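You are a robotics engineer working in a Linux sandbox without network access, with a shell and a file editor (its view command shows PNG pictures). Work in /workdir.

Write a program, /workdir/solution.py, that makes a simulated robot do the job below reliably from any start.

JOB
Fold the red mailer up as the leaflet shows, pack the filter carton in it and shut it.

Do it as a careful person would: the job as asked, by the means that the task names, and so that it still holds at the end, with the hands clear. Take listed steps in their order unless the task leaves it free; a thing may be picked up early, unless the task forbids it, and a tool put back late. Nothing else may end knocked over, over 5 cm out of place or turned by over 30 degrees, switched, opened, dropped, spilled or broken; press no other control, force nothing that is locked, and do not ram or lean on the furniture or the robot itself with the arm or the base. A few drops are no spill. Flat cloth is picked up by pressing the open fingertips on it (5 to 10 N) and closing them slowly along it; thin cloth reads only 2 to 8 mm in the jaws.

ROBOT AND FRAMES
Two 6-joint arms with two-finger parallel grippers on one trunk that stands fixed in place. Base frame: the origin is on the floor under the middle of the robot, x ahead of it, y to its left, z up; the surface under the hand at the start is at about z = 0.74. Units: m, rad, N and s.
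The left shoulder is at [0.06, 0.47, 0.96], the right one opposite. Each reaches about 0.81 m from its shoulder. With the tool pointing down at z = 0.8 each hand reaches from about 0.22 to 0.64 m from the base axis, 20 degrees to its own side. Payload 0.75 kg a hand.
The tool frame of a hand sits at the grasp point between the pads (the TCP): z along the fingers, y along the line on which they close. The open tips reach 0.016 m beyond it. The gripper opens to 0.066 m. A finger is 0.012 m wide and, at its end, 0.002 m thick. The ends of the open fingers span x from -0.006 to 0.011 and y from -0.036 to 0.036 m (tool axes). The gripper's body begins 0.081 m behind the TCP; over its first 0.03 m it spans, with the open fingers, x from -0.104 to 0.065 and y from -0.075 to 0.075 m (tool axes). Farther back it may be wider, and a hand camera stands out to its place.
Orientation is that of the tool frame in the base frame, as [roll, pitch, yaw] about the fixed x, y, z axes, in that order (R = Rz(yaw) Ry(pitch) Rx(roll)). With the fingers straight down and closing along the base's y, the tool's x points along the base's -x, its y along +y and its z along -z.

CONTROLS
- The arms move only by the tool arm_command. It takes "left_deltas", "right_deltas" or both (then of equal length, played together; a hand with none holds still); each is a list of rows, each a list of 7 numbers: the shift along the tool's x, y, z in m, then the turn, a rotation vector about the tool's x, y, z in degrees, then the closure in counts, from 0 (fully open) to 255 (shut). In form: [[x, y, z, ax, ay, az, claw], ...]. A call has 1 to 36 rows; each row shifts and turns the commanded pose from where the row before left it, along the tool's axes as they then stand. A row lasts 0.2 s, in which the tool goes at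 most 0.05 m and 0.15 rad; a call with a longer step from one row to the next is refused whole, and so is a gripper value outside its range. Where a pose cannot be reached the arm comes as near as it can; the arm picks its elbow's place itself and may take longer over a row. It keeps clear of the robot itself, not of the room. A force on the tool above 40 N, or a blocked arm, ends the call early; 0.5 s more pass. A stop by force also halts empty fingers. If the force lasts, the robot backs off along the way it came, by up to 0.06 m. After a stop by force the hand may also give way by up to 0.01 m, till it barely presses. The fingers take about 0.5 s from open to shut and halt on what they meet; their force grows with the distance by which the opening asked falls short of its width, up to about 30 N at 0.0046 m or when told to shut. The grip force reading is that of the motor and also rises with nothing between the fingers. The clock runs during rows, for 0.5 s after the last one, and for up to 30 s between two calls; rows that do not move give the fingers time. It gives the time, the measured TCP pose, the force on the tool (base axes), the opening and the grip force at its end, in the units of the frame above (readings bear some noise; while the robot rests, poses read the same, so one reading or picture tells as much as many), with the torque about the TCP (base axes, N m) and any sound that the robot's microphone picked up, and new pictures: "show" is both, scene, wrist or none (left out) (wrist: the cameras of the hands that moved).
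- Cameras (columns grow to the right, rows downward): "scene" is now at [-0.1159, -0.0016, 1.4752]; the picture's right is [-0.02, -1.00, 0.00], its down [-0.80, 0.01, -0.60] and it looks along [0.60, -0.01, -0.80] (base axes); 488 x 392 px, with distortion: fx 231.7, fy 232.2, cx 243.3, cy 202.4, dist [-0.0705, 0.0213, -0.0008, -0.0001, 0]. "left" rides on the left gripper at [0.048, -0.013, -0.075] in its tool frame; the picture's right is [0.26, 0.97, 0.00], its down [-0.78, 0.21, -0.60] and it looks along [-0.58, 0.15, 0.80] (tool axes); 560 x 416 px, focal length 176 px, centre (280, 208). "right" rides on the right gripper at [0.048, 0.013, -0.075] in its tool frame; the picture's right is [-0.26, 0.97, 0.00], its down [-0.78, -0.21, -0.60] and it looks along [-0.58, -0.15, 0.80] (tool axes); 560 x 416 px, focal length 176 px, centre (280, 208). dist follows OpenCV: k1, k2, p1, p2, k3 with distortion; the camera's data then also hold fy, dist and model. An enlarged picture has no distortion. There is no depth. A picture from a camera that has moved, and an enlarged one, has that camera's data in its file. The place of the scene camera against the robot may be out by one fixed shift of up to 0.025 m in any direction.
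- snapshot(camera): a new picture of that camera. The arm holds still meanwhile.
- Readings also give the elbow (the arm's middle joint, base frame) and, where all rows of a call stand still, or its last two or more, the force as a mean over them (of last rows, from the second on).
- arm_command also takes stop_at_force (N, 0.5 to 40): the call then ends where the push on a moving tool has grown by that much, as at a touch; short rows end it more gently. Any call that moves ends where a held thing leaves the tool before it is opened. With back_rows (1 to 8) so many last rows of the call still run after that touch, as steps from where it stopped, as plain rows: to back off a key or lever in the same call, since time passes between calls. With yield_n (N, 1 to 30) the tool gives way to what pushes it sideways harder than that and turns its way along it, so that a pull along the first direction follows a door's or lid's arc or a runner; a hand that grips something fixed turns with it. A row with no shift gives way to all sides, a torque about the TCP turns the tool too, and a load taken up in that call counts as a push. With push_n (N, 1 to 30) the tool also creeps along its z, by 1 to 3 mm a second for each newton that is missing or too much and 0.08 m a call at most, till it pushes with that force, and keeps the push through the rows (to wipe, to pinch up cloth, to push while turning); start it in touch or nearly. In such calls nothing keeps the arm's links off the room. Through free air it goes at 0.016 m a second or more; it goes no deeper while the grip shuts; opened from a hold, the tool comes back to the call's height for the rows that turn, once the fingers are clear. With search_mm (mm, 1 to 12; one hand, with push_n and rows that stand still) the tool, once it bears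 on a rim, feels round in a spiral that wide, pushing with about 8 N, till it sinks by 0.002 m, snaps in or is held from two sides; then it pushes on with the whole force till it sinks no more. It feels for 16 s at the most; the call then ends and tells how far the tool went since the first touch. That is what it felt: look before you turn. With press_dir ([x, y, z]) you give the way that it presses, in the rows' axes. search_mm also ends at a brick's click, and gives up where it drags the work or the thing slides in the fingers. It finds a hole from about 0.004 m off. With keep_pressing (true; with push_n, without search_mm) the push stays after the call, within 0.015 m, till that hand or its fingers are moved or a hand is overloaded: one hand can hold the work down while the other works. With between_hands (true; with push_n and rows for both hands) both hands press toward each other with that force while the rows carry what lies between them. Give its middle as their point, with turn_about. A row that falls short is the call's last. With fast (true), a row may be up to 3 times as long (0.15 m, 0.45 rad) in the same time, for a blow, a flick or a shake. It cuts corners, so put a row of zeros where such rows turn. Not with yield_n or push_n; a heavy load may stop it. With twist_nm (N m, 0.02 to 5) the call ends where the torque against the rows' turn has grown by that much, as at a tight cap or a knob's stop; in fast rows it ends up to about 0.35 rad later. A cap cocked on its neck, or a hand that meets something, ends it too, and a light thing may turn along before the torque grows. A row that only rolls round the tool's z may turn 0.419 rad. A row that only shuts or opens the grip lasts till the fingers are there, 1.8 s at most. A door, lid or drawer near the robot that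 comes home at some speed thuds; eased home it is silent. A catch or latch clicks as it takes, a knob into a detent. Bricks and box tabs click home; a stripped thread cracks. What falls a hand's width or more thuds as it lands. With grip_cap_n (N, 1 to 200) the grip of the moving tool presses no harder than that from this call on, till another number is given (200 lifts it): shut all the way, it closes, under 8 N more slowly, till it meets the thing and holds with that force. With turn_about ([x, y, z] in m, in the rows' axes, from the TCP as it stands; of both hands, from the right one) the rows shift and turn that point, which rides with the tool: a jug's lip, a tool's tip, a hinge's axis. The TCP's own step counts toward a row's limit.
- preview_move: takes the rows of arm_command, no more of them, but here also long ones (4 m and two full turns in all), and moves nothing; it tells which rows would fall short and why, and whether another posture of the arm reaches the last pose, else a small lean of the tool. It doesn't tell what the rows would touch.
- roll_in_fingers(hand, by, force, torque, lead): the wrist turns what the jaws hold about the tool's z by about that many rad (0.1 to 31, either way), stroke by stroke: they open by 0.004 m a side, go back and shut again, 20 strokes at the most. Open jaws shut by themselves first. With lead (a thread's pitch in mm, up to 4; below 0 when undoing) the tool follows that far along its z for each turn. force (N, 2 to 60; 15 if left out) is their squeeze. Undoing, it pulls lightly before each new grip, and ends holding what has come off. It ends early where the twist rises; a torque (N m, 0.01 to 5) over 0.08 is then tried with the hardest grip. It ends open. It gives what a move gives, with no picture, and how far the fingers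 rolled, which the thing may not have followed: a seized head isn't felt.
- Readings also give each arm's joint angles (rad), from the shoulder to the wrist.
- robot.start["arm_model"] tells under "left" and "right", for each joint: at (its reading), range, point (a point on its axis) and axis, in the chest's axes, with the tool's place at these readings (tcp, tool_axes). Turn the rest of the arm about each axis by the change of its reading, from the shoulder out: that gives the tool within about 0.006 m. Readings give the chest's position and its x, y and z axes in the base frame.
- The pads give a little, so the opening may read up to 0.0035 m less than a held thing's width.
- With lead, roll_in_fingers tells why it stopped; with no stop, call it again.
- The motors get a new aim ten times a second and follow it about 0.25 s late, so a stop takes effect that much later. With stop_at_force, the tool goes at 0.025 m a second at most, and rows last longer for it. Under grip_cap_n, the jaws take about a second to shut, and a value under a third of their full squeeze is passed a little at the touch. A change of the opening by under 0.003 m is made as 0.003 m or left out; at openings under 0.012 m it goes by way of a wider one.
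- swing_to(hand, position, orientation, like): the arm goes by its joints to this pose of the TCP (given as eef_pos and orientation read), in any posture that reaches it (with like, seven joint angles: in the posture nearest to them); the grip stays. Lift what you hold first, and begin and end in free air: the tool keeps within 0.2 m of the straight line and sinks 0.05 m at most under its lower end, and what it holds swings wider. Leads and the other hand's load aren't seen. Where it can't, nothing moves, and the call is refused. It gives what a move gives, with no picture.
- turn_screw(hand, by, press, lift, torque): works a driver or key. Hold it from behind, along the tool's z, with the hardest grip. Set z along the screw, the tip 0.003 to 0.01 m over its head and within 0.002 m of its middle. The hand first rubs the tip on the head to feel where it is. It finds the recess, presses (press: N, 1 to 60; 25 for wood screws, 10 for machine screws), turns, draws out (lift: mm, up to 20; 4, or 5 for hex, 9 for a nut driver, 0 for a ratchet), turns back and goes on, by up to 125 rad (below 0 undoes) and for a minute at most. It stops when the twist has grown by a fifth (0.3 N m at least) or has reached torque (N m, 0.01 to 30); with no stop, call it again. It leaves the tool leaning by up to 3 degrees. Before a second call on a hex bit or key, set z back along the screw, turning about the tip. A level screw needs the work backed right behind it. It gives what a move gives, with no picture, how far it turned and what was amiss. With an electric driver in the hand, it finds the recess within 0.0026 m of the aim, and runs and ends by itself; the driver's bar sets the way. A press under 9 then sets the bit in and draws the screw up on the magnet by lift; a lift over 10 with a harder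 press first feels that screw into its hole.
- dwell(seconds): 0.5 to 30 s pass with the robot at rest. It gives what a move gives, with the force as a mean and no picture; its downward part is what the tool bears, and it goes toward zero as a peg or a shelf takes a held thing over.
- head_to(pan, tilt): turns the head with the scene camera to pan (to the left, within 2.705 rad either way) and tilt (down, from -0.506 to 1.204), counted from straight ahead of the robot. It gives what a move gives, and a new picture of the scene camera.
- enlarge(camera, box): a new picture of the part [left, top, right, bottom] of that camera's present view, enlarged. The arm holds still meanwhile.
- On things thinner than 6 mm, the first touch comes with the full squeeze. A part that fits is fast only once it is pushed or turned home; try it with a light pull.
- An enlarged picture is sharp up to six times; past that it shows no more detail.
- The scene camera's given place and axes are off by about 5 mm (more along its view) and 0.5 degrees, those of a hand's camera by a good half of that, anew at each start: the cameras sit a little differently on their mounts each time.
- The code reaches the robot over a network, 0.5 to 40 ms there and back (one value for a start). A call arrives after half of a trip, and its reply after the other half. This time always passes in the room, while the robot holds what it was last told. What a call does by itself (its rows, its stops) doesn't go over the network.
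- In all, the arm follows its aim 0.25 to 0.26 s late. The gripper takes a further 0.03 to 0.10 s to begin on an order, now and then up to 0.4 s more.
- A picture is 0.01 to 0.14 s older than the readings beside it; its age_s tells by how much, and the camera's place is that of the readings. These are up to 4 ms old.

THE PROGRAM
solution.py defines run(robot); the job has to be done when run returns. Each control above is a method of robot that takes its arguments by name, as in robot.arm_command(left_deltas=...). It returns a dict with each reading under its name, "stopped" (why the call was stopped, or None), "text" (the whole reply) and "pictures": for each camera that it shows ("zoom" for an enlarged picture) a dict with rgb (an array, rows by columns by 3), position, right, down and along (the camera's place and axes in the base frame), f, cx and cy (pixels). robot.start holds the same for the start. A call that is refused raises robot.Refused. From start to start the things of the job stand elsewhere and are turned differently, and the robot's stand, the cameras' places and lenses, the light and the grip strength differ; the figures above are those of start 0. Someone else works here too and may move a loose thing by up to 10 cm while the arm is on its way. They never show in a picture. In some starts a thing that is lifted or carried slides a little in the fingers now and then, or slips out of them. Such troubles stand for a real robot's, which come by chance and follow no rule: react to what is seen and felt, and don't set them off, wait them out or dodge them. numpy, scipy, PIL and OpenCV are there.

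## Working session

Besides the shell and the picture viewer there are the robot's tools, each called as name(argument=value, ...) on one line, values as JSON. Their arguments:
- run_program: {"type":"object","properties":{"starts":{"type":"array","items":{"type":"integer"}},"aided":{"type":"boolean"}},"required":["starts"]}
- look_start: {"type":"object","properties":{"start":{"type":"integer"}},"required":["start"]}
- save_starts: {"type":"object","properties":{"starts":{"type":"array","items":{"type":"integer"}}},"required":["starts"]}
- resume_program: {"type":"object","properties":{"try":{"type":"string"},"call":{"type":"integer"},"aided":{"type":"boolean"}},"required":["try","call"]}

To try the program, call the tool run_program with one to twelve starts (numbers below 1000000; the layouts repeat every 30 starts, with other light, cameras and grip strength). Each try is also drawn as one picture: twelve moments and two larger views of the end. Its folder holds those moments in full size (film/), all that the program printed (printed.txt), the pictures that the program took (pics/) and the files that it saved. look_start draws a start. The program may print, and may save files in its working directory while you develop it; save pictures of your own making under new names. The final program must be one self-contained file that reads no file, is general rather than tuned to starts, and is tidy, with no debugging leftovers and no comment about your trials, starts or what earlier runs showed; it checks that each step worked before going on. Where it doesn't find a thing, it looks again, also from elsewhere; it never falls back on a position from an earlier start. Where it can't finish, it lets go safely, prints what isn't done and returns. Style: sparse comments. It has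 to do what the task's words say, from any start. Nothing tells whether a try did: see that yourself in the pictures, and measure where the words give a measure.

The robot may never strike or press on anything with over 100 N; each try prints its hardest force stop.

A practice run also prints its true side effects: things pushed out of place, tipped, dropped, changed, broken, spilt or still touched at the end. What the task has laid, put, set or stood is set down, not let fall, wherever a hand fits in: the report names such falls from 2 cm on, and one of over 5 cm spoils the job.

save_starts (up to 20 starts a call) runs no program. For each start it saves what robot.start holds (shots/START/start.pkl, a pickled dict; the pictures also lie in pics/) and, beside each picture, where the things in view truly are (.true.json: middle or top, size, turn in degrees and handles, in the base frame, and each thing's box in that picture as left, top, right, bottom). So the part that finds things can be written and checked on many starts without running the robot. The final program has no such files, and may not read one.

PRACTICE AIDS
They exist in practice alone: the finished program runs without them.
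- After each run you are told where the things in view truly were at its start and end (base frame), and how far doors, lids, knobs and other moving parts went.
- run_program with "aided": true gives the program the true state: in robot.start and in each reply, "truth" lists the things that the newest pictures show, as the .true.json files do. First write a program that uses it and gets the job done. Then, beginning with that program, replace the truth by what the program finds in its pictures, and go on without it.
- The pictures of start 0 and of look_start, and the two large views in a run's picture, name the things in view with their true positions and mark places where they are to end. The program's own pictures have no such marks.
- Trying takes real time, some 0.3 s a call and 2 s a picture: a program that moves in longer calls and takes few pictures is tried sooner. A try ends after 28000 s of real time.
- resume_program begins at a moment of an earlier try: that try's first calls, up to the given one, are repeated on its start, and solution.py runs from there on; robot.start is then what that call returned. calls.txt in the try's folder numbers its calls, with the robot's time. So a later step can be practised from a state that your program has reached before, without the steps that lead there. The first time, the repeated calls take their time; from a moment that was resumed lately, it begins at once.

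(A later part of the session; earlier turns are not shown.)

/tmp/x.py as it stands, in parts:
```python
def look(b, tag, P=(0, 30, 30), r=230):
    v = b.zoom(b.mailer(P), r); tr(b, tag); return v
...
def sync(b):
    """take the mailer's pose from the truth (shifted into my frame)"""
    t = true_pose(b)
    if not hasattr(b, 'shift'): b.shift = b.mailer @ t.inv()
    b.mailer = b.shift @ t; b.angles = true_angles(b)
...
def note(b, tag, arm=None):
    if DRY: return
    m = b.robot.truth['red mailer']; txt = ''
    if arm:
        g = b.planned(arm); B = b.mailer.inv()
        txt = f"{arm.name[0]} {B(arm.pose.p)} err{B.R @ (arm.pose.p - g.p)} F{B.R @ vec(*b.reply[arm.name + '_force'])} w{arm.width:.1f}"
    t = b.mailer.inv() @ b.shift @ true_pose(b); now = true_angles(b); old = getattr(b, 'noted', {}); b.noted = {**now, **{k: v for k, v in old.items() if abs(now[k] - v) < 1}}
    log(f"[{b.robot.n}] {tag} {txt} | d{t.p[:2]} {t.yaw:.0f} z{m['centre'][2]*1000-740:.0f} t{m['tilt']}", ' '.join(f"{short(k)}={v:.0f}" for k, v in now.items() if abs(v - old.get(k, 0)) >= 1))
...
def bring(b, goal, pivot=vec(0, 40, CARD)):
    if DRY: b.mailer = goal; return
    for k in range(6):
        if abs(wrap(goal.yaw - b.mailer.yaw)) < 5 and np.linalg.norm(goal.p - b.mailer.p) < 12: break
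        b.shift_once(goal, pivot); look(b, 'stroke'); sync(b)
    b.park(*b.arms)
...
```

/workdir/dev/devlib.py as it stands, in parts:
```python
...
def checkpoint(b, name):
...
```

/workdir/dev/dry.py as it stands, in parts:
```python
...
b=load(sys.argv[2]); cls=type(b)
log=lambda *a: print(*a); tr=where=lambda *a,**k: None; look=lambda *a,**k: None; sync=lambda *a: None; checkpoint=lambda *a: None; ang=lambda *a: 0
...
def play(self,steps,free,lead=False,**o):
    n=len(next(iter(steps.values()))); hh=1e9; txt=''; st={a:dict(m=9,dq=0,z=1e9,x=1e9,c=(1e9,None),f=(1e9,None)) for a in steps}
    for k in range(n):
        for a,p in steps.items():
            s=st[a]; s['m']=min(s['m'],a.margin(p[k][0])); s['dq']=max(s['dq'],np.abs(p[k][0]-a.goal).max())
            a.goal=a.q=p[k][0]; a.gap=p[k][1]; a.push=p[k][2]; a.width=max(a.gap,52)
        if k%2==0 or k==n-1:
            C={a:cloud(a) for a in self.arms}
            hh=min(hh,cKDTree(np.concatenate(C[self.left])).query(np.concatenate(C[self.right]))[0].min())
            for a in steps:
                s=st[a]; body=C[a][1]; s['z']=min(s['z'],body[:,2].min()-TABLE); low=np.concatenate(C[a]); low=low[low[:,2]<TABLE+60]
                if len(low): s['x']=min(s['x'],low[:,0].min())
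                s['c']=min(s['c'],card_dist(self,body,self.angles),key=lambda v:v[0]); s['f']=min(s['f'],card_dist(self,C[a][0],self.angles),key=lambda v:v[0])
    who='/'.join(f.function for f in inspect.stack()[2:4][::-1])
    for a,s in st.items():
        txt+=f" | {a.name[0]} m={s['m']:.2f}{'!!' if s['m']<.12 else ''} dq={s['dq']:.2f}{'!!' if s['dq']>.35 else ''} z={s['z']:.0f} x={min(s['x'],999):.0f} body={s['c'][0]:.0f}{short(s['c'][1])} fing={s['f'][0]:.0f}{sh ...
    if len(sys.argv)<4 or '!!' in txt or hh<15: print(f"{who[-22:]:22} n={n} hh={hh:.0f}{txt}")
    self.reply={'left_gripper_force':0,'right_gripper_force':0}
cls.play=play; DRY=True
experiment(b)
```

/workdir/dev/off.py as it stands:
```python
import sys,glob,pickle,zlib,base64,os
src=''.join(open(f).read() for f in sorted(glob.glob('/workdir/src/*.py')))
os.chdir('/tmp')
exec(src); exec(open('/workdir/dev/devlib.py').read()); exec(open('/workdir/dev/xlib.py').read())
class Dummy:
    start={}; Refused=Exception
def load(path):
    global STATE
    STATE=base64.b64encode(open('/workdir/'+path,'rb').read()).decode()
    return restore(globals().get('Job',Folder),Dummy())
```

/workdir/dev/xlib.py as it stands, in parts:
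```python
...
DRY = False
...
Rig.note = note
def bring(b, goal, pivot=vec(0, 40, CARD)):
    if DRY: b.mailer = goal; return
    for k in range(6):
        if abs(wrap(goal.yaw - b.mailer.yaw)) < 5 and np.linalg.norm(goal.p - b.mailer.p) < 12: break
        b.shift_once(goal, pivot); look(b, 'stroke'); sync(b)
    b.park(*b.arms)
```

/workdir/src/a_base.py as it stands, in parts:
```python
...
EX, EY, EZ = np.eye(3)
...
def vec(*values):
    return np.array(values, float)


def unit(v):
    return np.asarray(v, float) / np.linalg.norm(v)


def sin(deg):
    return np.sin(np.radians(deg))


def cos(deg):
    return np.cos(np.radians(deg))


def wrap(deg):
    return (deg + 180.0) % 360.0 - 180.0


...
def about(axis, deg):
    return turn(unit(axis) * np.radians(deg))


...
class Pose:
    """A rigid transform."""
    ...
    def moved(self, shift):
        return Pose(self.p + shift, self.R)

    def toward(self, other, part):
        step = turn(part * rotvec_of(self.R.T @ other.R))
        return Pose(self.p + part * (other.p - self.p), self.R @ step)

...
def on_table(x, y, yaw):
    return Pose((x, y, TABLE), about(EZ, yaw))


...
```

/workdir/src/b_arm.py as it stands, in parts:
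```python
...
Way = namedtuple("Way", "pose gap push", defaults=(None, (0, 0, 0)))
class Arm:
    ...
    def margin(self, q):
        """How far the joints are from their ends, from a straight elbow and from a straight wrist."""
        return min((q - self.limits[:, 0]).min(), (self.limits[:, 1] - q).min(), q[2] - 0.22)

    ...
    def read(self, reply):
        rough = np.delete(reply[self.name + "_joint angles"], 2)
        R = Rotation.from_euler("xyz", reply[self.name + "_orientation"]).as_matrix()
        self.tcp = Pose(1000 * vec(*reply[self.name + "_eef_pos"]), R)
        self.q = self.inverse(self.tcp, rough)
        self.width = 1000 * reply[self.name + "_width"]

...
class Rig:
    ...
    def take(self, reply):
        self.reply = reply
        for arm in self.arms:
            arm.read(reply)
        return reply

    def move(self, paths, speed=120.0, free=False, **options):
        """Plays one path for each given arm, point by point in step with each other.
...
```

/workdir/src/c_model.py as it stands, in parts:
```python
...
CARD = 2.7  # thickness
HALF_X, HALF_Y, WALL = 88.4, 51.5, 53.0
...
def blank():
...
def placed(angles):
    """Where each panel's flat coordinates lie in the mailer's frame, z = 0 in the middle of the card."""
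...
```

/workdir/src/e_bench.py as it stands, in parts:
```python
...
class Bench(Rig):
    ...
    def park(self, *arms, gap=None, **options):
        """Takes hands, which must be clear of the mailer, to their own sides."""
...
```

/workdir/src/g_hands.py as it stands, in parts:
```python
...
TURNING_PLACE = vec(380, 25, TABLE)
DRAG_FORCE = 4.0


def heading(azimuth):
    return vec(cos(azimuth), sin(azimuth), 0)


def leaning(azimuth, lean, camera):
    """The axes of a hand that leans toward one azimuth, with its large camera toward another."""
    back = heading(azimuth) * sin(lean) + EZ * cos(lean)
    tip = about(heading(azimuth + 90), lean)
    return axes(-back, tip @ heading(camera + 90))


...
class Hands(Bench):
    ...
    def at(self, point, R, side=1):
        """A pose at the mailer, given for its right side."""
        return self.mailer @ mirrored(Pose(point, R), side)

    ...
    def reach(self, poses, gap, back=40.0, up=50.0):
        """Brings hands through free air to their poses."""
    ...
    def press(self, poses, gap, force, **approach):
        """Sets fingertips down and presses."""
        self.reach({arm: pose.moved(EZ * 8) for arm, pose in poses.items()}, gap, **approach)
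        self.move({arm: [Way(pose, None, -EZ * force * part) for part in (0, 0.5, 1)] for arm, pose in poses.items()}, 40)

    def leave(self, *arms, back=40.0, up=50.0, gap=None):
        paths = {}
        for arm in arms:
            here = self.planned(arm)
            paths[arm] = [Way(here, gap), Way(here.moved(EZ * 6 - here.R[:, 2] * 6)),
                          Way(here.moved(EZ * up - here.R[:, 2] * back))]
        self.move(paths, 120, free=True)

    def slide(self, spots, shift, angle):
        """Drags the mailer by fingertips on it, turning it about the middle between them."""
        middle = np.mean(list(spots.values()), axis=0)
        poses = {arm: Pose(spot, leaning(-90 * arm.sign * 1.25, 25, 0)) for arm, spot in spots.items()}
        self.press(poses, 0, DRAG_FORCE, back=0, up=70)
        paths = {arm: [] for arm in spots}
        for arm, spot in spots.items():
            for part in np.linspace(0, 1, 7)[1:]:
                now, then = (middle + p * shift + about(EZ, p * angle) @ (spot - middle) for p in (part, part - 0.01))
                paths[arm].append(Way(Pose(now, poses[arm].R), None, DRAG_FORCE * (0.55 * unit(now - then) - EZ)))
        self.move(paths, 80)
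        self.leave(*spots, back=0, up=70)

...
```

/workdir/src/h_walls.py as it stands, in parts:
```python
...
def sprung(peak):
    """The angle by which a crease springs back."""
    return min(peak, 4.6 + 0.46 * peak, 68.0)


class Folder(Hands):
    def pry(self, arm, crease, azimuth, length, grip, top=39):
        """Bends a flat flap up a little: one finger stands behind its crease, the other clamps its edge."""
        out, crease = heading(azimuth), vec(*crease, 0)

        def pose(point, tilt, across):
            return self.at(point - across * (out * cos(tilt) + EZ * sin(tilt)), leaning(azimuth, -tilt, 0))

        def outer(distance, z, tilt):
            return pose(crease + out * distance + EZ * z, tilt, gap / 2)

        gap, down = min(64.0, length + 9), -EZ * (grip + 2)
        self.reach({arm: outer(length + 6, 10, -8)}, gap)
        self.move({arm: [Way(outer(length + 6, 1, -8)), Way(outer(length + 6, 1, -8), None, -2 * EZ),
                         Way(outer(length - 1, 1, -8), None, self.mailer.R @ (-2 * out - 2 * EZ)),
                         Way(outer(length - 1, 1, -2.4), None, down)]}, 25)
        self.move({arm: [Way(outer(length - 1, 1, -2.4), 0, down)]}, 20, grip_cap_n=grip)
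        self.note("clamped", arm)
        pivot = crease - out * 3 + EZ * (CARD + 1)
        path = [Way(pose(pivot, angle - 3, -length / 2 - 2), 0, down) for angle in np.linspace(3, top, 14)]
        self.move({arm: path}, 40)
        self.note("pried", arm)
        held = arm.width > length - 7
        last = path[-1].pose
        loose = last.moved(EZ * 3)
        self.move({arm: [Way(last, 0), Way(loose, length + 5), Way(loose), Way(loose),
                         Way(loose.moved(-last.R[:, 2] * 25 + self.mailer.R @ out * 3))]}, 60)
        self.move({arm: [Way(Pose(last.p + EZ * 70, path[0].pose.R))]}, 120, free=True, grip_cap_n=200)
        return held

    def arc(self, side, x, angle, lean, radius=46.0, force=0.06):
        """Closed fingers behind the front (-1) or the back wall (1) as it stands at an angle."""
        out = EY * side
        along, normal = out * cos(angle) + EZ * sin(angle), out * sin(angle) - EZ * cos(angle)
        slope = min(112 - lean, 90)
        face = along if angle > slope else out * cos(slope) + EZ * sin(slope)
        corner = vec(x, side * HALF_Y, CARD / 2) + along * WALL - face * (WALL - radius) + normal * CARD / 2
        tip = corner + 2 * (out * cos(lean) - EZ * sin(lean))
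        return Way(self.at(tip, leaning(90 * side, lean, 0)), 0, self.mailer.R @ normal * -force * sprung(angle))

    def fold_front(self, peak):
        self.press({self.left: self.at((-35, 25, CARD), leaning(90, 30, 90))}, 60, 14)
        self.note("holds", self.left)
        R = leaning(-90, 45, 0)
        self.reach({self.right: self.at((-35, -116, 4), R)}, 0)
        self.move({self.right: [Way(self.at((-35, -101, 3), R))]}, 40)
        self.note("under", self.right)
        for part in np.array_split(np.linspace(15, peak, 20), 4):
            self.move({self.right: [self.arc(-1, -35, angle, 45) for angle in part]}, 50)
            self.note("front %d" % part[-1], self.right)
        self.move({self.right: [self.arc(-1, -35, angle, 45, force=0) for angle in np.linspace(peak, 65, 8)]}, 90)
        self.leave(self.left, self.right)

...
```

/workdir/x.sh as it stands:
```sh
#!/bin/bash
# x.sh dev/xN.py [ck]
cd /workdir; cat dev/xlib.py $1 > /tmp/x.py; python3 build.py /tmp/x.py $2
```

```bash
cd /workdir; cat $(ls -d runs/* | tail -1)/log.txt
```

```text
[112] clamped l [-20.  225.    1.8] err[ 0.   2.9 -0.3] F[-3.3  6.2 22.4] w51.2 | d[ 0. -0.] -0 z2 t0 front=76 Lfear=-13 Rfear=-13
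[113] pried l [-20.5 223.2  16.8] err[-0.5  1.4 -1.7] F[-3.  10.4 21.1] w44.0 | d[1.  0.1] -0 z2 t0 tuck=37
True
[118] pried | box [374. -41. 742.] -3.0 0  front=75 tuck=13 Lfear=-13 Rfear=-13
[121] holds r [-20.2  -9.2   4.9] err[-0.2  0.8  2.2] F[-2.4 -3.2 16.5] w59.9 | d[0. 0.] -0 z1 t0 tuck=13
[124] under l [-19.1 247.3   3.6] err[0.9 0.3 0.6] F[-2.9  1.   3.3] w0.0 | d[0. 0.] -0 z1 t0 
[125] lid l [-17.6 207.   73.5] err[ 2.4  2.  -1.5] F[-0.6  3.2 -4. ] w0.0 | d[1.  0.1] -0 z1 t0 back=13 lid=13 tuck=26
[126] lid l [-17.8 161.9  93.8] err[ 2.2  1.9 -1.2] F[-2.1  3.2  1.1] w0.0 | d[1.  0.1] -0 z1 t0 back=31 lid=14 tuck=17
[127] lid l [-16.7 111.2  85.6] err[3.3 1.2 0.6] F[-3.4  3.7  4.2] w0.0 | d[1.  0.1] -0 z1 t0 back=51 lid=10
[128] lid l [-18.5  78.6  59.4] err[ 1.5  3.6 -0.6] F[-2.   4.8  1.5] w0.0 | d[1.  0.1] -0 z1 t0 back=65 lid=6
[129] lid l [-18.4  34.6  51.7] err[ 1.6 -2.4  8.6] F[-1.8  7.   2.8] w0.0 | d[1.  0.1] -0 z1 t0 back=110 lid=-6
[130] let go l [-19.1  31.2  53.6] err[ 0.9 -5.7 10.5] F[0.1 1.3 0.1] w0.0 | d[ -0.3 -33.1] -0 z3 t1 back=75 lid=5
[131] back 132 l [-16.   17.2  50.3] err[ 4.  -5.9 15.3] F[-3.   7.  14.4] w0.0 | d[  3.5 -47.9] 1 z1 t0 lid=6
[132] back 152 l [-20.7  10.3  23.9] err[-0.7 -2.6  1.2] F[-1.   1.3  1.5] w0.0 | d[  4.4 -83.9] 2 z2 t0 back=66 lid=3
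[133] released l [-20.1  73.   42.1] err[-0.1 -0.2  1.3] F[ 1.8 -1.2  1.5] w0.0 | d[  4.2 -99.9] 2 z1 t0 back=51 lid=2
[137] back done | box [ 373. -141.  741.] -1.0 0  front=75 back=51 lid=2 tuck=17 Lfear=-13 Rfear=-13
== checkpoint back at call 137, t=241.3
done: calls 137 real 86
```

```bash
cd /workdir
python3 - <<'EOF'
s=open('/workdir/src/h_walls.py').read()
a=s.index("    def arc(")
s=s[:a]+'''    def arc(self, side, x, angle, R, radius=46.0, force=0.06):
        """Closed fingers behind the front (-1) or the back wall (1) as it stands at an angle."""
        out = EY * side
        along, normal = out * cos(angle) + EZ * sin(angle), out * sin(angle) - EZ * cos(angle)
        slope = np.degrees(np.arctan2(-R[2, 2], -side * R[1, 2])) + 22
        face = along if angle > slope else out * cos(slope) + EZ * sin(slope)
        corner = vec(x, side * HALF_Y, CARD / 2) + along * WALL - face * (WALL - radius) + normal * CARD / 2
        tip = corner + 2 * R[:, 1] * np.sign(R[:, 1] @ normal) + abs(R[:, 0] @ normal) * 4 * normal
        return Way(self.at(tip, R), 0, self.mailer.R @ normal * -force * sprung(angle) * 46 / radius)

    def fold_front(self, peak):
        self.press({self.left: self.at((25, 36, CARD + 2), leaning(120, 30, 120))}, 50, 14)
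        self.note("holds", self.left)
        R = leaning(-75, 35, 0)
        self.reach({self.right: self.at((35, -116, 4), R)}, 0)
        self.move({self.right: [Way(self.at((35, -102, 3), R))]}, 40)
        self.note("under", self.right)
        for part in np.array_split(np.linspace(15, 135, 18), 3) + [[a] for a in np.arange(140, peak + 1, 5)]:
            self.move({self.right: [self.arc(-1, 35, angle, R) for angle in part]}, 50)
            self.note("front %d" % part[-1], self.right)
        self.take(self.robot.dwell(seconds=15))
        self.note("dwell", self.right)
        self.move({self.right: [self.arc(-1, 35, angle, R, force=0) for angle in np.linspace(peak, 65, 8)]}, 90)
        self.note("released", self.right)
        self.leave(self.left, self.right)

    def fold_back(self, peak):
        self.press({self.right: self.at((130, -15, CARD + 1), leaning(0, 36, -90))}, 0, 20)
        self.note("holds", self.right)

        def tool(lean):
            return leaning(128, lean, 180 + 20)

        def way(x, y, z, lean):
            return Way(self.at((x, y, z), tool(lean)))

        self.reach({self.left: way(-15, 262, 5, 38).pose}, 0)
        self.move({self.left: [way(-15, 248, 4, 38)]}, 40)
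        self.note("under", self.left)
        for path in ([way(-15, 236, 40, 50), way(-10, 205, 75, 62)], [way(5, 160, 95, 76)], [way(20, 110, 87, 80)],
                     [way(35, 78, 66, 72)]):
            self.move({self.left: path}, 70)
            self.note("lid", self.left)

        def arc(angle, force=0.06):
            return self.arc(1, 35, angle, tool(np.interp(angle, (70, 130), (70, 45))), 62, force)

        for part in np.array_split(np.linspace(80, 135, 9), 3) + [[a] for a in np.arange(140, peak + 1, 5)]:
            self.move({self.left: [arc(angle) for angle in part]}, 50)
            self.note("back %d" % part[-1], self.left)
        self.move({self.left: [arc(angle, 0) for angle in np.linspace(peak, 65, 8)]}, 90)
        self.note("released", self.left)
        self.leave(self.left, self.right, back=70, up=20)
'''
s=s.replace("def pry(self, arm, crease, azimuth, length, grip, top=39):","def pry(self, arm, crease, azimuth, length, grip, camera, top=39):").replace("leaning(azimuth, -tilt, 0))","leaning(azimuth, -tilt, camera))")
open('/workdir/src/h_walls.py','w').write(s)
EOF
cat > dev/x2.py <<'EOF'
def experiment(b):
    L, R = b.left, b.right
    bring(b, on_table(368, -30, -40)); checkpoint(b, 'A')
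    log(b.pry(R, (35, -51.5), -90, 53, 22, 0)); b.park(R); look(b, 'pried'); sync(b); b.angles['front'] = 14
    b.fold_front(160); b.park(R); look(b, 'front done'); sync(b); b.angles['front'] = 84
    log(b.pry(L, (-20, 204.3), 90, 46.5, 20, 180)); b.park(L); look(b, 'pried'); sync(b); checkpoint(b, 'front')
    b.fold_back(160); b.angles['back'] = 82; b.park(L, R); look(b, 'back done'); sync(b); checkpoint(b, 'back')
EOF
python3 dev/dry.py dev/x2.py runs/021_start19/ck_flat.pkl | cut -c1-130 | awk 'NR%2==1 || /!!/'
```

```text
pry/reach              n=9 hh=298 | r m=0.83 dq=0.11 z=181 x=999 body=178front fing=97front q=[-0.   0.9  1.6]
experiment/pry         n=8 hh=315 | r m=0.54 dq=0.05 z=82 x=290 body=79front fing=-1front q=[-0.   0.8  1.6]
experiment/pry         n=14 hh=257 | r m=-0.03!! dq=0.16 z=55 x=319 body=52floor fing=1front q=[-0.   2.   1.6]
experiment/pry         n=6 hh=244 | r m=-0.15!! dq=0.18 z=55 x=329 body=52floor fing=3floor q=[-0.   2.2  1.6]
experiment/pry         n=6 hh=241 | r m=0.14 dq=0.52!! z=98 x=366 body=95floor fing=33floor q=[-0.   1.1  1.6]
experiment/park        n=3 hh=266 | r m=0.73 dq=0.10 z=205 x=999 body=202front fing=121front q=[-0.   1.4  1.6]
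press/reach            n=11 hh=255 | l m=0.54 dq=0.11 z=128 x=999 body=125lid fing=92floor q=[0.5 0.8 1.8]
fold_front/press       n=3 hh=279 | l m=0.33 dq=0.02 z=35 x=365 body=32lid fing=-0floor q=[0.6 0.7 1.7]
fold_front/reach       n=5 hh=125 | r m=0.70 dq=0.27 z=38 x=235 body=81front fing=12front q=[ 2.4  0.3 -0.9]
experiment/fold_front  n=6 hh=107 | r m=0.72 dq=0.12 z=39 x=243 body=76front fing=-1front q=[ 1.8  0.2 -0.3]
experiment/fold_front  n=6 hh=51 | r m=0.66 dq=0.05 z=68 x=346 body=62front fing=30floor q=[1.1 0.2 0.5]
experiment/fold_front  n=1 hh=47 | r m=0.63 dq=0.01 z=62 x=347 body=54front fing=24floor q=[1.1 0.2 0.5]
experiment/fold_front  n=1 hh=41 | r m=0.61 dq=0.01 z=57 x=337 body=47front fing=19floor q=[1.  0.2 0.5]Traceback (most recent call last):
  File "/workdir/dev/dry.py", line 53, in <module>
    experiment(b)
    ~~~~~~~~~~^^^
  File "<string>", line 5, in experiment
  File "<string>", line 846, in fold_front
  File "<string>", line 18, in call
AttributeError: 'Dummy' object has no attribute 'dwell'
```

```bash
cd /workdir; python3 - <<'EOF'
s=open('/workdir/src/h_walls.py').read()
s=s.replace("self.at((25, 36, CARD + 2), leaning(120, 30, 120))}, 50, 14)","self.at((-35, 25, CARD + 2), leaning(90, 30, 90))}, 60, 14)")
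s=s.replace("R = leaning(-75, 35, 0)","R = leaning(-85, 35, 0)").replace("self.at((35, -116, 4), R)","self.at((-35, -116, 4), R)").replace("self.at((35, -102, 3), R)","self.at((-35, -102, 3), R)").replace("self.arc(-1, 35,","self.arc(-1, -35,")
open('/workdir/src/h_walls.py','w').write(s)
s=open('/workdir/src/g_hands.py').read()
a=s.index("    def slide(")
s=s[:a]+'''    def slide(self, spots, pivot, shift, angle):
        """Drags the mailer by fingertips on it, turning it about a pivot."""
        poses = {arm: Pose(spot, leaning(-105 * arm.sign, 22, 0)) for arm, spot in spots.items()}
        self.press(poses, 0, DRAG_FORCE, back=0, up=75)
        paths = {arm: [] for arm in spots}
        for arm, spot in spots.items():
            for part in np.linspace(0, 1, 7)[1:]:
                now, then = (pivot + p * shift + about(EZ, p * angle) @ (spot - pivot) for p in (part, part - 0.01))
                paths[arm].append(Way(Pose(now, poses[arm].R), None, DRAG_FORCE * (0.55 * unit(now - then) - EZ)))
        self.move(paths, 80)
        self.leave(*spots, back=0, up=75)

    def shift_once(self, goal):
        """One stroke toward a pose. The flat blank is turned only where it has room all round."""
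        front, back = (self.angles.get(wall, 0) > 30 for wall in ("front", "back"))
        local = vec(0, 0 if back else 40, CARD)
        pivot = self.mailer(local)
        angle, shift = wrap(goal.yaw - self.mailer.yaw), goal(local) - pivot
        if abs(angle) > 20 and not front:
            shift = (TURNING_PLACE - pivot) * (1, 1, 0)
        if abs(angle) < 3 or np.linalg.norm(shift) > 35 and not front:
            arm = self.right if pivot[1] + shift[1] / 2 < 0 else self.left
            spot = self.mailer((125 * arm.sign, 0, CARD)) if back else pivot
            self.slide({arm: spot}, pivot, shift + 5 * unit(shift), 0)
            return
        angle /= np.ceil(abs(angle) / 62)
        if back:
            angle += np.sign(angle) * min(5, abs(angle))
            spots = {arm: self.mailer((125 * arm.sign, 0, CARD)) for arm in self.arms}
        else:
            angle += np.sign(angle) * min(14, abs(angle))
            spots = {arm: pivot - arm.sign * 84 * heading(90 - angle / 2) for arm in self.arms}
            if front:
                spots = {self.left: self.mailer((-30, 160, CARD)), self.right: self.mailer((30, 10, CARD))}
        self.slide(spots, pivot, shift, angle)
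'''
open('/workdir/src/g_hands.py','w').write(s)
s=open('/workdir/dev/xlib.py').read()
s=s.replace("def bring(b, goal, pivot=vec(0, 40, CARD)):\n    if DRY: b.mailer = goal; return","def bring(b, goal):\n    if DRY: b.shift_once(goal); b.mailer = goal; b.park(*b.arms); return").replace("b.shift_once(goal, pivot)","b.shift_once(goal)")
open('/workdir/dev/xlib.py','w').write(s)
s=open('/workdir/dev/dry.py').read()
s=s.replace("s['m']=min(s['m'],a.margin(p[k][0]))","s['m']=min(s['m'],a.margin(p[k][0]),abs(p[k][0][4])-0.15)").replace("cls.play=play;","cls.play=play; b.robot.__dict__['dwell']=lambda **k: None; cls.take=lambda s,r: r;")
open('/workdir/dev/dry.py','w').write(s)
EOF
cat > dev/x2.py <<'EOF'
def experiment(b):
    L, R = b.left, b.right
    bring(b, on_table(372, -50, 0))
    log(b.pry(R, (-45, -51.5), -90, 53, 22, 0)); b.park(R); look(b, 'pried'); sync(b); b.angles['front'] = 14
    b.fold_front(160); b.park(R); look(b, 'front done'); sync(b); b.angles['front'] = 84
    log(b.pry(L, (-20, 204.3), 90, 46.5, 20, 0)); b.park(L); look(b, 'pried'); sync(b)
    bring(b, on_table(360, -25, -45)); checkpoint(b, 'front')
    b.fold_back(160); b.angles['back'] = 82; b.park(L, R); look(b, 'back done'); sync(b); checkpoint(b, 'back')
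    bring(b, on_table(385, 20, -90)); checkpoint(b, 'C')
EOF
python3 dev/dry.py dev/x2.py runs/021_start19/ck_flat.pkl | cut -c1-230 | tail -n 39 | grep -v "n=1 " | sed 's/body=[0-9][0-9][0-9][a-zA-Z]*//g; s/x=999//g; s/experiment//'
```

```text
True
/park        n=3 hh=322 | l m=0.87 dq=0.10 z=203   fing=120tuck q=[-0.   1.2  0.8]
/park        n=4 hh=356 | l m=0.96 dq=0.11 z=283   fing=200tuck q=[-0.   1.2  0.6]
press/reach            n=7 hh=81 | l m=0.34 dq=0.11 z=146   fing=82lid q=[0.3 0.5 0.5] | r m=0.60 dq=0.11 z=146  body=92front fing=67front q=[0.2 0.7 0.6]
press/reach            n=5 hh=81 | l m=0.15 dq=0.06 z=71 x=318 body=70lid fing=7lid q=[0.6 0.3 0.3] | r m=0.44 dq=0.03 z=71 x=378 body=21front fing=7floor q=[0.3 0.6 0.6]
slide/press            n=3 hh=81 | l m=0.13 dq=0.04 z=63 x=317 body=62lid fing=-1lid q=[0.6 0.3 0.2] | r m=0.42 dq=0.02 z=63 x=377 body=16front fing=-1floor q=[0.3 0.6 0.5]
shift_once/slide       n=12 hh=76 | l m=0.15 dq=0.06 z=63 x=329 body=60tuck fing=-1Rwing q=[0.4 0.6 0.3] | r m=0.38 dq=0.01 z=63 x=353 body=13front fing=-1floor q=[0.3 0.5 0.6]
slide/leave            n=5 hh=76 | l m=0.44 dq=0.05 z=63 x=450 body=60lid fing=-1Rwing q=[0.3 0.7 0.4] | r m=0.38 dq=0.05 z=63 x=353 body=18front fing=-1floor q=[0.2 0.7 0.7]
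bring/park             n=4 hh=76 | l m=0.64 dq=0.08 z=166   fing=102lid q=[0.3 1.  0.5] | r m=0.60 dq=0.08 z=166   fing=74front q=[0.2 1.  0.8]
bring/park             n=7 hh=116 | l m=0.84 dq=0.11 z=264   fing=197lid q=[-0.   1.2  0.6] | r m=0.87 dq=0.09 z=261   fing=144front q=[-0.   1.3  0.6]
press/reach            n=18 hh=383 | r m=0.38 dq=0.11 z=128   fing=69Rfear q=[0.6 1.5 2.6]
press/reach            n=5 hh=392 | r m=0.26 dq=0.04 z=46 x=435 body=60Rinner fing=8Router q=[0.6 1.3 2.6]
fold_back/press        n=3 hh=405 | r m=0.24 dq=0.02 z=38 x=435 body=52Rinner fing=-0Router q=[0.6 1.3 2.6]
fold_back/reach        n=17 hh=295 | l m=0.51 dq=0.12 z=114   fing=87tuck q=[0.8 1.  2.5]
fold_back/reach        n=5 hh=278 | l m=0.35 dq=0.04 z=32 x=448 body=88tuck fing=7tuck q=[0.8 0.9 2.5]
/fold_back   n=2 hh=267 | l m=0.35 dq=0.02 z=31 x=434 body=80tuck fing=-1tuck q=[0.9 0.9 2.4]
/fold_back   n=7 hh=228 | l m=0.38 dq=0.08 z=34 x=435 body=75tuck fing=11tuck q=[1.3 1.1 2.1]
/fold_back   n=4 hh=189 | l m=0.38 dq=0.07 z=41 x=480 body=38tuck fing=73tuck q=[1.6 1.2 2. ]
/fold_back   n=4 hh=149 | l m=0.33 dq=0.04 z=25 x=370 body=22lid fing=61lid q=[1.7 1.2 1.9]
/fold_back   n=3 hh=124 | l m=0.33 dq=0.06 z=20 x=355 body=17lid fing=51lid q=[1.7 1.  2. ]
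/fold_back   n=4 hh=115 | l m=0.35 dq=0.06 z=23 x=345 body=20lid fing=52lid q=[1.5 0.8 2.2]
/fold_back   n=3 hh=106 | l m=0.43 dq=0.09 z=46 x=400 body=44lid fing=52floor q=[1.3 0.7 2.4]
/fold_back   n=3 hh=90 | l m=0.43 dq=0.11 z=58 x=382 body=55lid fing=41floor q=[1.1 0.6 2.6]
/fold_back   n=8 hh=79 | l m=0.31 dq=0.18 z=12 x=298 body=10lid fing=21floor q=[1.7 1.  2. ]
fold_back/leave        n=6 hh=126 | l m=0.31 dq=0.04 z=12 x=353 body=10lid fing=42lid q=[1.6 1.1 2. ] | r m=0.24 dq=0.05 z=38 x=435 body=52Rinner fing=-0Router q=[0.6 1.5 2.6]
/park        n=4 hh=224 | l m=0.54 dq=0.06 z=79  body=77Lwing fing=50tuck q=[1.5 1.1 2.2] | r m=0.29 dq=0.06 z=142  body=98Rwing fing=87Rfear q=[0.6 1.7 2.8]
/park        n=19 hh=231 | l m=0.73 dq=0.09 z=157   fing=26tuck q=[-0.   1.2  0.6] | r m=0.41 dq=0.11 z=232   fing=116Rwing q=[-0.   1.3  0.6]
press/reach            n=7 hh=166 | l m=0.29 dq=0.11 z=146  body=3tuck fing=23Lwing q=[0.2 0.4 0.9] | r m=0.61 dq=0.10 z=146  body=61tuck fing=57Rwing q=[0.3 0.8 0.4]
press/reach            n=5 hh=166 | l m=0.08!! dq=0.05 z=71 x=248 body=-1Lwing fing=7Louter q=[0.4 0.2 0.7] | r m=0.45 dq=0.03 z=71 x=425 body=28Rfear fing=7Router q=[0.4 0.6 0.3]
slide/press            n=3 hh=166 | l m=0.06!! dq=0.03 z=63 x=246 body=-1Lwing fing=-1Louter q=[0.4 0.2 0.6] | r m=0.43 dq=0.02 z=63 x=423 body=20Rfear fing=-1Router q=[0.4 0.6 0.3]
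shift_once/slide       n=12 hh=164 | l m=0.06!! dq=0.09 z=63 x=255 body=-1Lwing fing=-1Lbear q=[0.6 0.4 0.1] | r m=0.28 dq=0.03 z=63 x=349 body=22Rfear fing=-1front q=[0.5 0.4 0.3]
slide/leave            n=5 hh=179 | l m=0.22 dq=0.07 z=63 x=371 body=28Lwing fing=55Lwing q=[0.4 0.5 0.3] | r m=0.28 dq=0.05 z=63 x=349 body=34front fing=-1front q=[0.3 0.6 0.5]
bring/park             n=4 hh=179 | l m=0.47 dq=0.08 z=166  body=63tuck fing=47Lwing q=[0.3 0.9 0.5] | r m=0.52 dq=0.08 z=166  body=75tuck fing=68Rwing q=[0.2 0.9 0.6]
bring/park             n=4 hh=245 | l m=0.81 dq=0.10 z=265   fing=109Lwing q=[-0.   1.2  0.6] | r m=0.85 dq=0.10 z=265   fing=123Rwing q=[-0.   1.3  0.6]
```

```bash
cd /workdir; python3 - <<'EOF'
s=open('/workdir/src/h_walls.py').read()
s=s.replace("np.interp(angle, (70, 130), (70, 45))","np.interp(angle, (70, 130), (66, 45))").replace("[arc(angle, 0) for angle in np.linspace(peak, 65, 8)]","[arc(angle, 0) for angle in np.linspace(peak, 70, 8)]").replace("way(35, 78, 66, 72)","way(35, 78, 66, 70)")
open('/workdir/src/h_walls.py','w').write(s)
s=open('/workdir/src/g_hands.py').read()
a=s.index("    def slide(")
s=s[:a]+'''    def slide(self, poses, pivot, shift, angle, turning=False):
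        """Drags the mailer by fingertips on it, turning it about a pivot."""
        self.press(poses, 0, DRAG_FORCE, back=0, up=75)
        paths = {arm: [] for arm in poses}
        for arm, pose in poses.items():
            for part in np.linspace(0, 1, 7)[1:]:
                now, then = (pivot + p * shift + about(EZ, p * angle) @ (pose.p - pivot) for p in (part, part - 0.01))
                R = about(EZ, part * angle * turning) @ pose.R
                paths[arm].append(Way(Pose(now, R), None, DRAG_FORCE * (0.55 * unit(now - then) - EZ)))
        self.move(paths, 80)
        self.leave(*poses, back=0, up=75)

    def shift_once(self, goal):
        """One stroke toward a pose. The flat blank is turned only where it has room all round."""
        front, back = (self.angles.get(wall, 0) > 30 for wall in ("front", "back"))
        local = vec(0, 0 if back else 40, CARD)
        pivot = self.mailer(local)
        angle, shift = wrap(goal.yaw - self.mailer.yaw), goal(local) - pivot
        if abs(angle) > 20 and not front:
            shift = (TURNING_PLACE - pivot) * (1, 1, 0)
        turning = abs(angle) > 3 and (front or np.linalg.norm(shift) < 35)
        if turning:
            arms = self.arms
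            angle /= np.ceil(abs(angle) / 62)
            angle += np.sign(angle) * min(5 if back else 14, abs(angle))
        else:
            arms = [self.right if pivot[1] + shift[1] / 2 < 0 else self.left]
            angle, shift = 0.0, shift + 5 * unit(shift)
        poses = {}
        for arm in arms:
            if back:
                poses[arm] = self.at((128, 0, CARD), leaning(0, 16, 0), arm.sign)
                continue
            spot = pivot - turning * arm.sign * 84 * heading(90 - angle / 2)
            if front:
                spot = self.mailer((25, 15, CARD) if arm is self.right else (-5, 165, CARD))
            poses[arm] = Pose(spot, leaning(-90 * arm.sign, 20, 0))
        self.slide(poses, pivot, shift, angle, back)
'''
open('/workdir/src/g_hands.py','w').write(s)
EOF
python3 dev/dry.py dev/x2.py runs/021_start19/ck_flat.pkl | cut -c1-230 | tail -n 7 | sed 's/body=[0-9][0-9][0-9][a-zA-Z]*//g; s/x=999//g; s/experiment//';  python3 dev/dry.py dev/x2.py runs/021_start19/ck_flat.pkl q; ./x.sh dev/x2.py runs/021_start19/ck_flat.pkl
```

```text
press/reach            n=27 hh=179 | l m=0.43 dq=0.12 z=149  body=34tuck fing=16Lwing q=[-0.2  0.6 -2.6] | r m=0.43 dq=0.03 z=149  body=53tuck fing=46Rwing q=[0.3 1.3 1.3]
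press/reach            n=5 hh=182 | l m=0.25 dq=0.04 z=74 x=230 body=12Lwing fing=7Louter q=[-0.3  0.4 -2.5] | r m=0.31 dq=0.03 z=74 x=436 body=12Rwing fing=7Router q=[0.3 1.2 1.2]
slide/press            n=3 hh=182 | l m=0.23 dq=0.02 z=66 x=220 body=12Lwing fing=-1Louter q=[-0.3  0.4 -2.5] | r m=0.29 dq=0.02 z=66 x=434 body=12Rwing fing=-1Router q=[0.3 1.1 1.2]
shift_once/slide       n=12 hh=182 | l m=-1.45!! dq=0.22 z=66 x=230 body=-1Lwing fing=-1Louter q=[ 0.4  0.6 -4.5] | r m=0.33 dq=0.11 z=66 x=342 body=16Rwing fing=-1Rfear q=[0.3 0.6 2.2]
slide/leave            n=5 hh=182 | l m=-1.45!! dq=0.05 z=66 x=372 body=32tuck fing=60Lwing q=[ 0.3  0.7 -4.4] | r m=0.43 dq=0.05 z=66 x=342 body=32front fing=-1front q=[0.2 0.8 2.2]
bring/park             n=4 hh=185 | r m=0.68 dq=0.08 z=169  body=65tuck fing=63Rwing q=[0.2 1.1 2.3]
bring/park             n=42 hh=210 | l m=-1.22!! dq=0.12 z=146  body=41tuck fing=34Lwing q=[-0.   1.2  0.6] | r m=0.77 dq=0.04 z=256   fing=99Rwing q=[-0.   1.3  0.6]
True
True
shift_once/slide       n=12 hh=182 | l m=-1.45!! dq=0.22 z=66 x=230 body=-1Lwing fing=-1Louter q=[ 0.4  0.6 -4.5] | r m=0.33 dq=0.11 z=66 x=342 body=16Rwing fing=-1Rfear q=[0.3 0.6 2.2]
slide/leave            n=5 hh=182 | l m=-1.45!! dq=0.05 z=66 x=372 body=32tuck fing=60Lwing q=[ 0.3  0.7 -4.4] | r m=0.43 dq=0.05 z=66 x=342 body=32front fing=-1front q=[0.2 0.8 2.2]
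bring/park             n=42 hh=210 | l m=-1.22!! dq=0.12 z=146 x=999 body=41tuck fing=34Lwing q=[-0.   1.2  0.6] | r m=0.77 dq=0.04 z=256 x=999 body=115tuck fing=99Rwing q=[-0.   1.3  0.6]
resume at call 75
```

```bash
cd /workdir; python3 - <<'EOF'
s=open('/workdir/src/g_hands.py').read()
a=s.index("    def slide(")
s=s[:a]+'''    def drag(self, goal):
        """One stroke with fingertips on the flat blank. It is turned only where it has room all round."""
        pivot = self.mailer(BLANK_MIDDLE)
        angle = wrap(goal.yaw - self.mailer.yaw)
        shift = ((TURNING_PLACE if abs(angle) > 20 else goal(BLANK_MIDDLE)) - pivot) * (1, 1, 0)
        if abs(angle) > 3 and np.linalg.norm(shift) < 35:
            angle /= np.ceil(abs(angle) / 62)
            angle += np.clip(angle, -14, 14)
            spots = {arm: pivot - arm.sign * 84 * heading(90 - angle / 2) for arm in self.arms}
        else:
            angle, shift = 0.0, shift + 5 * unit(shift)
            spots = {self.right if pivot[1] + shift[1] / 2 < 0 else self.left: pivot}
        poses = {arm: Pose(spot, leaning(-90 * arm.sign, 20, 0)) for arm, spot in spots.items()}
        self.press(poses, 0, DRAG_FORCE, back=0, up=60)
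        paths = {arm: [] for arm in poses}
        for arm, pose in poses.items():
            for part in np.linspace(0, 1, 7)[1:]:
                now, then = (pivot + p * shift + about(EZ, p * angle) @ (pose.p - pivot) for p in (part, part - 0.01))
                paths[arm].append(Way(Pose(now, pose.R), None, DRAG_FORCE * (0.55 * unit(now - then) - EZ)))
        self.move(paths, 80)
        self.leave(*poses, back=0, up=60)

    def steer(self, goal):
        """Slides the mailer to a pose, holding it by its upright front wall."""
        arm, wall = self.right, self.angles["front"]
        grip = Pose(placed(self.angles)["front"]((40, -HALF_Y - 34, 0)), leaning(-90, (90 - wall) / 2, 0))
        self.reach({arm: self.mailer @ grip}, 40, back=50, up=0)
        self.move({arm: [Way(self.mailer @ grip, 0)]}, grip_cap_n=15)
        self.note("gripped", arm)
        self.move({arm: [Way(self.mailer.toward(goal, part) @ grip) for part in np.linspace(0, 1, 7)[1:]]}, 90, free=True)
        self.note("steered", arm)
        last = goal @ grip
        self.move({arm: [Way(last, 30), Way(last), Way(last), Way(last.moved(-last.R[:, 2] * 60))]},
                  free=True, grip_cap_n=200)
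'''
s=s.replace("DRAG_FORCE = 4.0\n","BLANK_MIDDLE = vec(0, 40, CARD)\nDRAG_FORCE = 4.0\n")
open('/workdir/src/g_hands.py','w').write(s)
s=open('/workdir/dev/xlib.py').read()
s=s.replace("if DRY: b.shift_once(goal);","go = b.steer if b.angles.get('front', 0) > 50 else b.drag\n    if DRY: go(goal);").replace("b.shift_once(goal); look","go(goal); look")
open('/workdir/dev/xlib.py','w').write(s)
EOF
python3 dev/dry.py dev/x2.py runs/021_start19/ck_flat.pkl | cut -c1-230 | tail -n 7 | sed 's/body=[0-9][0-9][0-9][a-zA-Z]*//g; s/x=999//g; s/experiment//';  python3 dev/dry.py dev/x2.py runs/021_start19/ck_flat.pkl q; ./x.sh dev/x2.py runs/021_start19/ck_flat.pkl
```

```text
steer/reach            n=10 hh=280 | r m=0.68 dq=0.11 z=165  body=63tuck fing=35front q=[-0.   1.   1.7]
steer/reach            n=3 hh=286 | r m=0.58 dq=0.04 z=115 x=319 body=54lid fing=18front q=[-0.   0.9  1.7]
bring/steer            n=1 hh=294 | r m=0.58 dq=0.00 z=115 x=333 body=54lid fing=-1front q=[-0.   0.9  1.7]
bring/steer            n=12 hh=229 | r m=0.42 dq=0.08 z=115 x=317 body=22lid fing=-1front q=[-0.1  1.1  2.6]
bring/steer            n=6 hh=212 | r m=0.42 dq=0.05 z=115 x=302 body=22lid fing=10front q=[-0.1  1.2  2.6]
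bring/park             n=3 hh=184 | l m=0.96 dq=0.00 z=301   fing=232Lwing q=[-0.   1.2  0.6] | r m=0.45 dq=0.09 z=206  body=72tuck fing=72front q=[-0.1  1.5  2.6]
bring/park             n=17 hh=198 | l m=0.96 dq=0.00 z=301   fing=232Lwing q=[-0.   1.2  0.6] | r m=0.57 dq=0.12 z=275   fing=105tuck q=[-0.   1.3  0.6]
True
True
resume at call 75
```

resume_program(try="021_start19", call=75, aided=true)

```text
start 19: the program ran to its end; ended at 298 s after 87 calls; force stops 0; side effects: none; picture: runs/025_start19/film.png
truly, at the start (base frame, m): red mailer middle [0.371, -0.014, 0.741], turned -3.0 degrees; filter carton middle [0.377, -0.326, 0.754], turned 134.0 degrees; red mailer inside top [0.372, -0.01, 0.743], turned -3.0 degrees; red mailer back wall middle [0.375, 0.065, 0.741], turned to -0.0 degrees (shut 90.0, open 0.0); red mailer lid middle [0.379, 0.141, 0.741], turned to -0.0 degrees (shut 90.0, open 0.0); red mailer left back ear middle [0.268, 0.068, 0.741], turned to 0.0 degrees (shut 90.0, open 0.0); red mailer left lid wing middle [0.283, 0.146, 0.741], turned to 0.0 degrees (shut 90.0, open 0.0); red mailer left outer wall middle [0.257, -0.008, 0.741], turned to -0.0 degrees (shut 90.0, open 0.0); red mailer right back ear middle [0.482, 0.058, 0.741], turned to 0.0 degrees (shut 90.0, open 0.0); red mailer right lid wing middle [0.475, 0.137, 0.741], turned to 0.0 degrees (shut 90.0, open 0.0); red mailer tuck flap middle [0.383, 0.213, 0.741], turned to -0.0 degrees (shut 90.0, open 0.0); red mailer left wall top middle [0.227, -0.006, 0.741], turned to -0.0 degrees (shut 90.0, open 0.0); red mailer right outer wall middle [0.486, -0.019, 0.741], turned to -0.0 degrees (shut 90.0, open 0.0); red mailer front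 wall middle [0.368, -0.091, 0.741], turned to 0.0 degrees (shut 90.0, open 0.0); red mailer left inner wall middle [0.198, -0.005, 0.741], turned to -0.0 degrees (shut 90.0, open 0.0); red mailer left front ear middle [0.26, -0.085, 0.741], turned to -0.0 degrees (shut 90.0, open 0.0)
truly, at the end (base frame, m): red mailer middle [0.375, 0.032, 0.741], turned -89.0 degrees; filter carton middle [0.377, -0.326, 0.754], turned 134.0 degrees; red mailer inside top [0.379, 0.032, 0.743], turned -89.0 degrees; hair towel middle [0.376, 0.426, 0.763], its own corners [[0.356, 0.417, 0.745], [0.482, 0.329, 0.748], [0.467, 0.51, 0.745], [0.265, 0.562, 0.745]], 33% lying open; red mailer left inner wall middle [0.372, 0.206, 0.742], turned to -0.0 degrees (shut 90.0, open 0.0); red mailer left front ear middle [0.304, 0.132, 0.765], turned to -42.5 degrees (shut 90.0, open 0.0); red mailer left wall top middle [0.373, 0.177, 0.742], turned to 0.0 degrees (shut 90.0, open 0.0); red mailer right inner wall middle [0.379, -0.142, 0.743], turned to 0.0 degrees (shut 90.0, open 0.0); red mailer left outer wall middle [0.373, 0.147, 0.742], turned to 0.0 degrees (shut 90.0, open 0.0); red mailer right wall top middle [0.378, -0.113, 0.742], turned to 1.0 degrees (shut 90.0, open 0.0); red mailer left lid wing middle [0.471, 0.13, 0.806], turned to -1.2 degrees (shut 90.0, open 0.0); red mailer right front ear middle [0.308, -0.071, 0.765], turned to -41.3 degrees (shut 90.0, open 0.0); red mailer right outer wall middle [0.378, -0.083, 0.742], turned to 0.3 degrees (shut 90.0, open 0.0); red mailer left back ear middle [0.449, 0.141, 0.748], turned to 0.6 degrees (shut 90.0, open 0.0); red mailer right lid wing middle [0.475, -0.062, 0.806], turned to -1.2 degrees (shut 90.0, open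 0.0); red mailer tuck flap middle [0.459, 0.034, 0.876], turned to 14.5 degrees (shut 90.0, open 0.0)
truly, parts that move: red mailer back wall turns from 90 (shut) to 0 (open) degrees: -0 at the start, -0 to 41.1 on the way, 15.2 at the end; red mailer lid turns from 90 (shut) to 0 (open) degrees: -0 at the start, -0.1 to 140.7 on the way, 80.9 at the end; red mailer left back ear turns from 90 (shut) to 0 (open) degrees: 0 at the start, 0 to 0.6 on the way, 0.6 at the end; red mailer left lid wing turns from 90 (shut) to 0 (open) degrees: 0 at the start, -4.9 to 0.6 on the way, -1.2 at the end; red mailer left outer wall turns from 90 (shut) to 0 (open) degrees: -0 at the start, -0 to 0.8 on the way, 0 at the end; red mailer right back ear turns from 90 (shut) to 0 (open) degrees: 0 at the start, 0 to 1.3 on the way, 1.2 at the end; red mailer right lid wing turns from 90 (shut) to 0 (open) degrees: 0 at the start, -5 to 0.5 on the way, -1.2 at the end; red mailer tuck flap turns from 90 (shut) to 0 (open) degrees: -0 at the start, -0 to 44.2 on the way, 14.5 at the end
```

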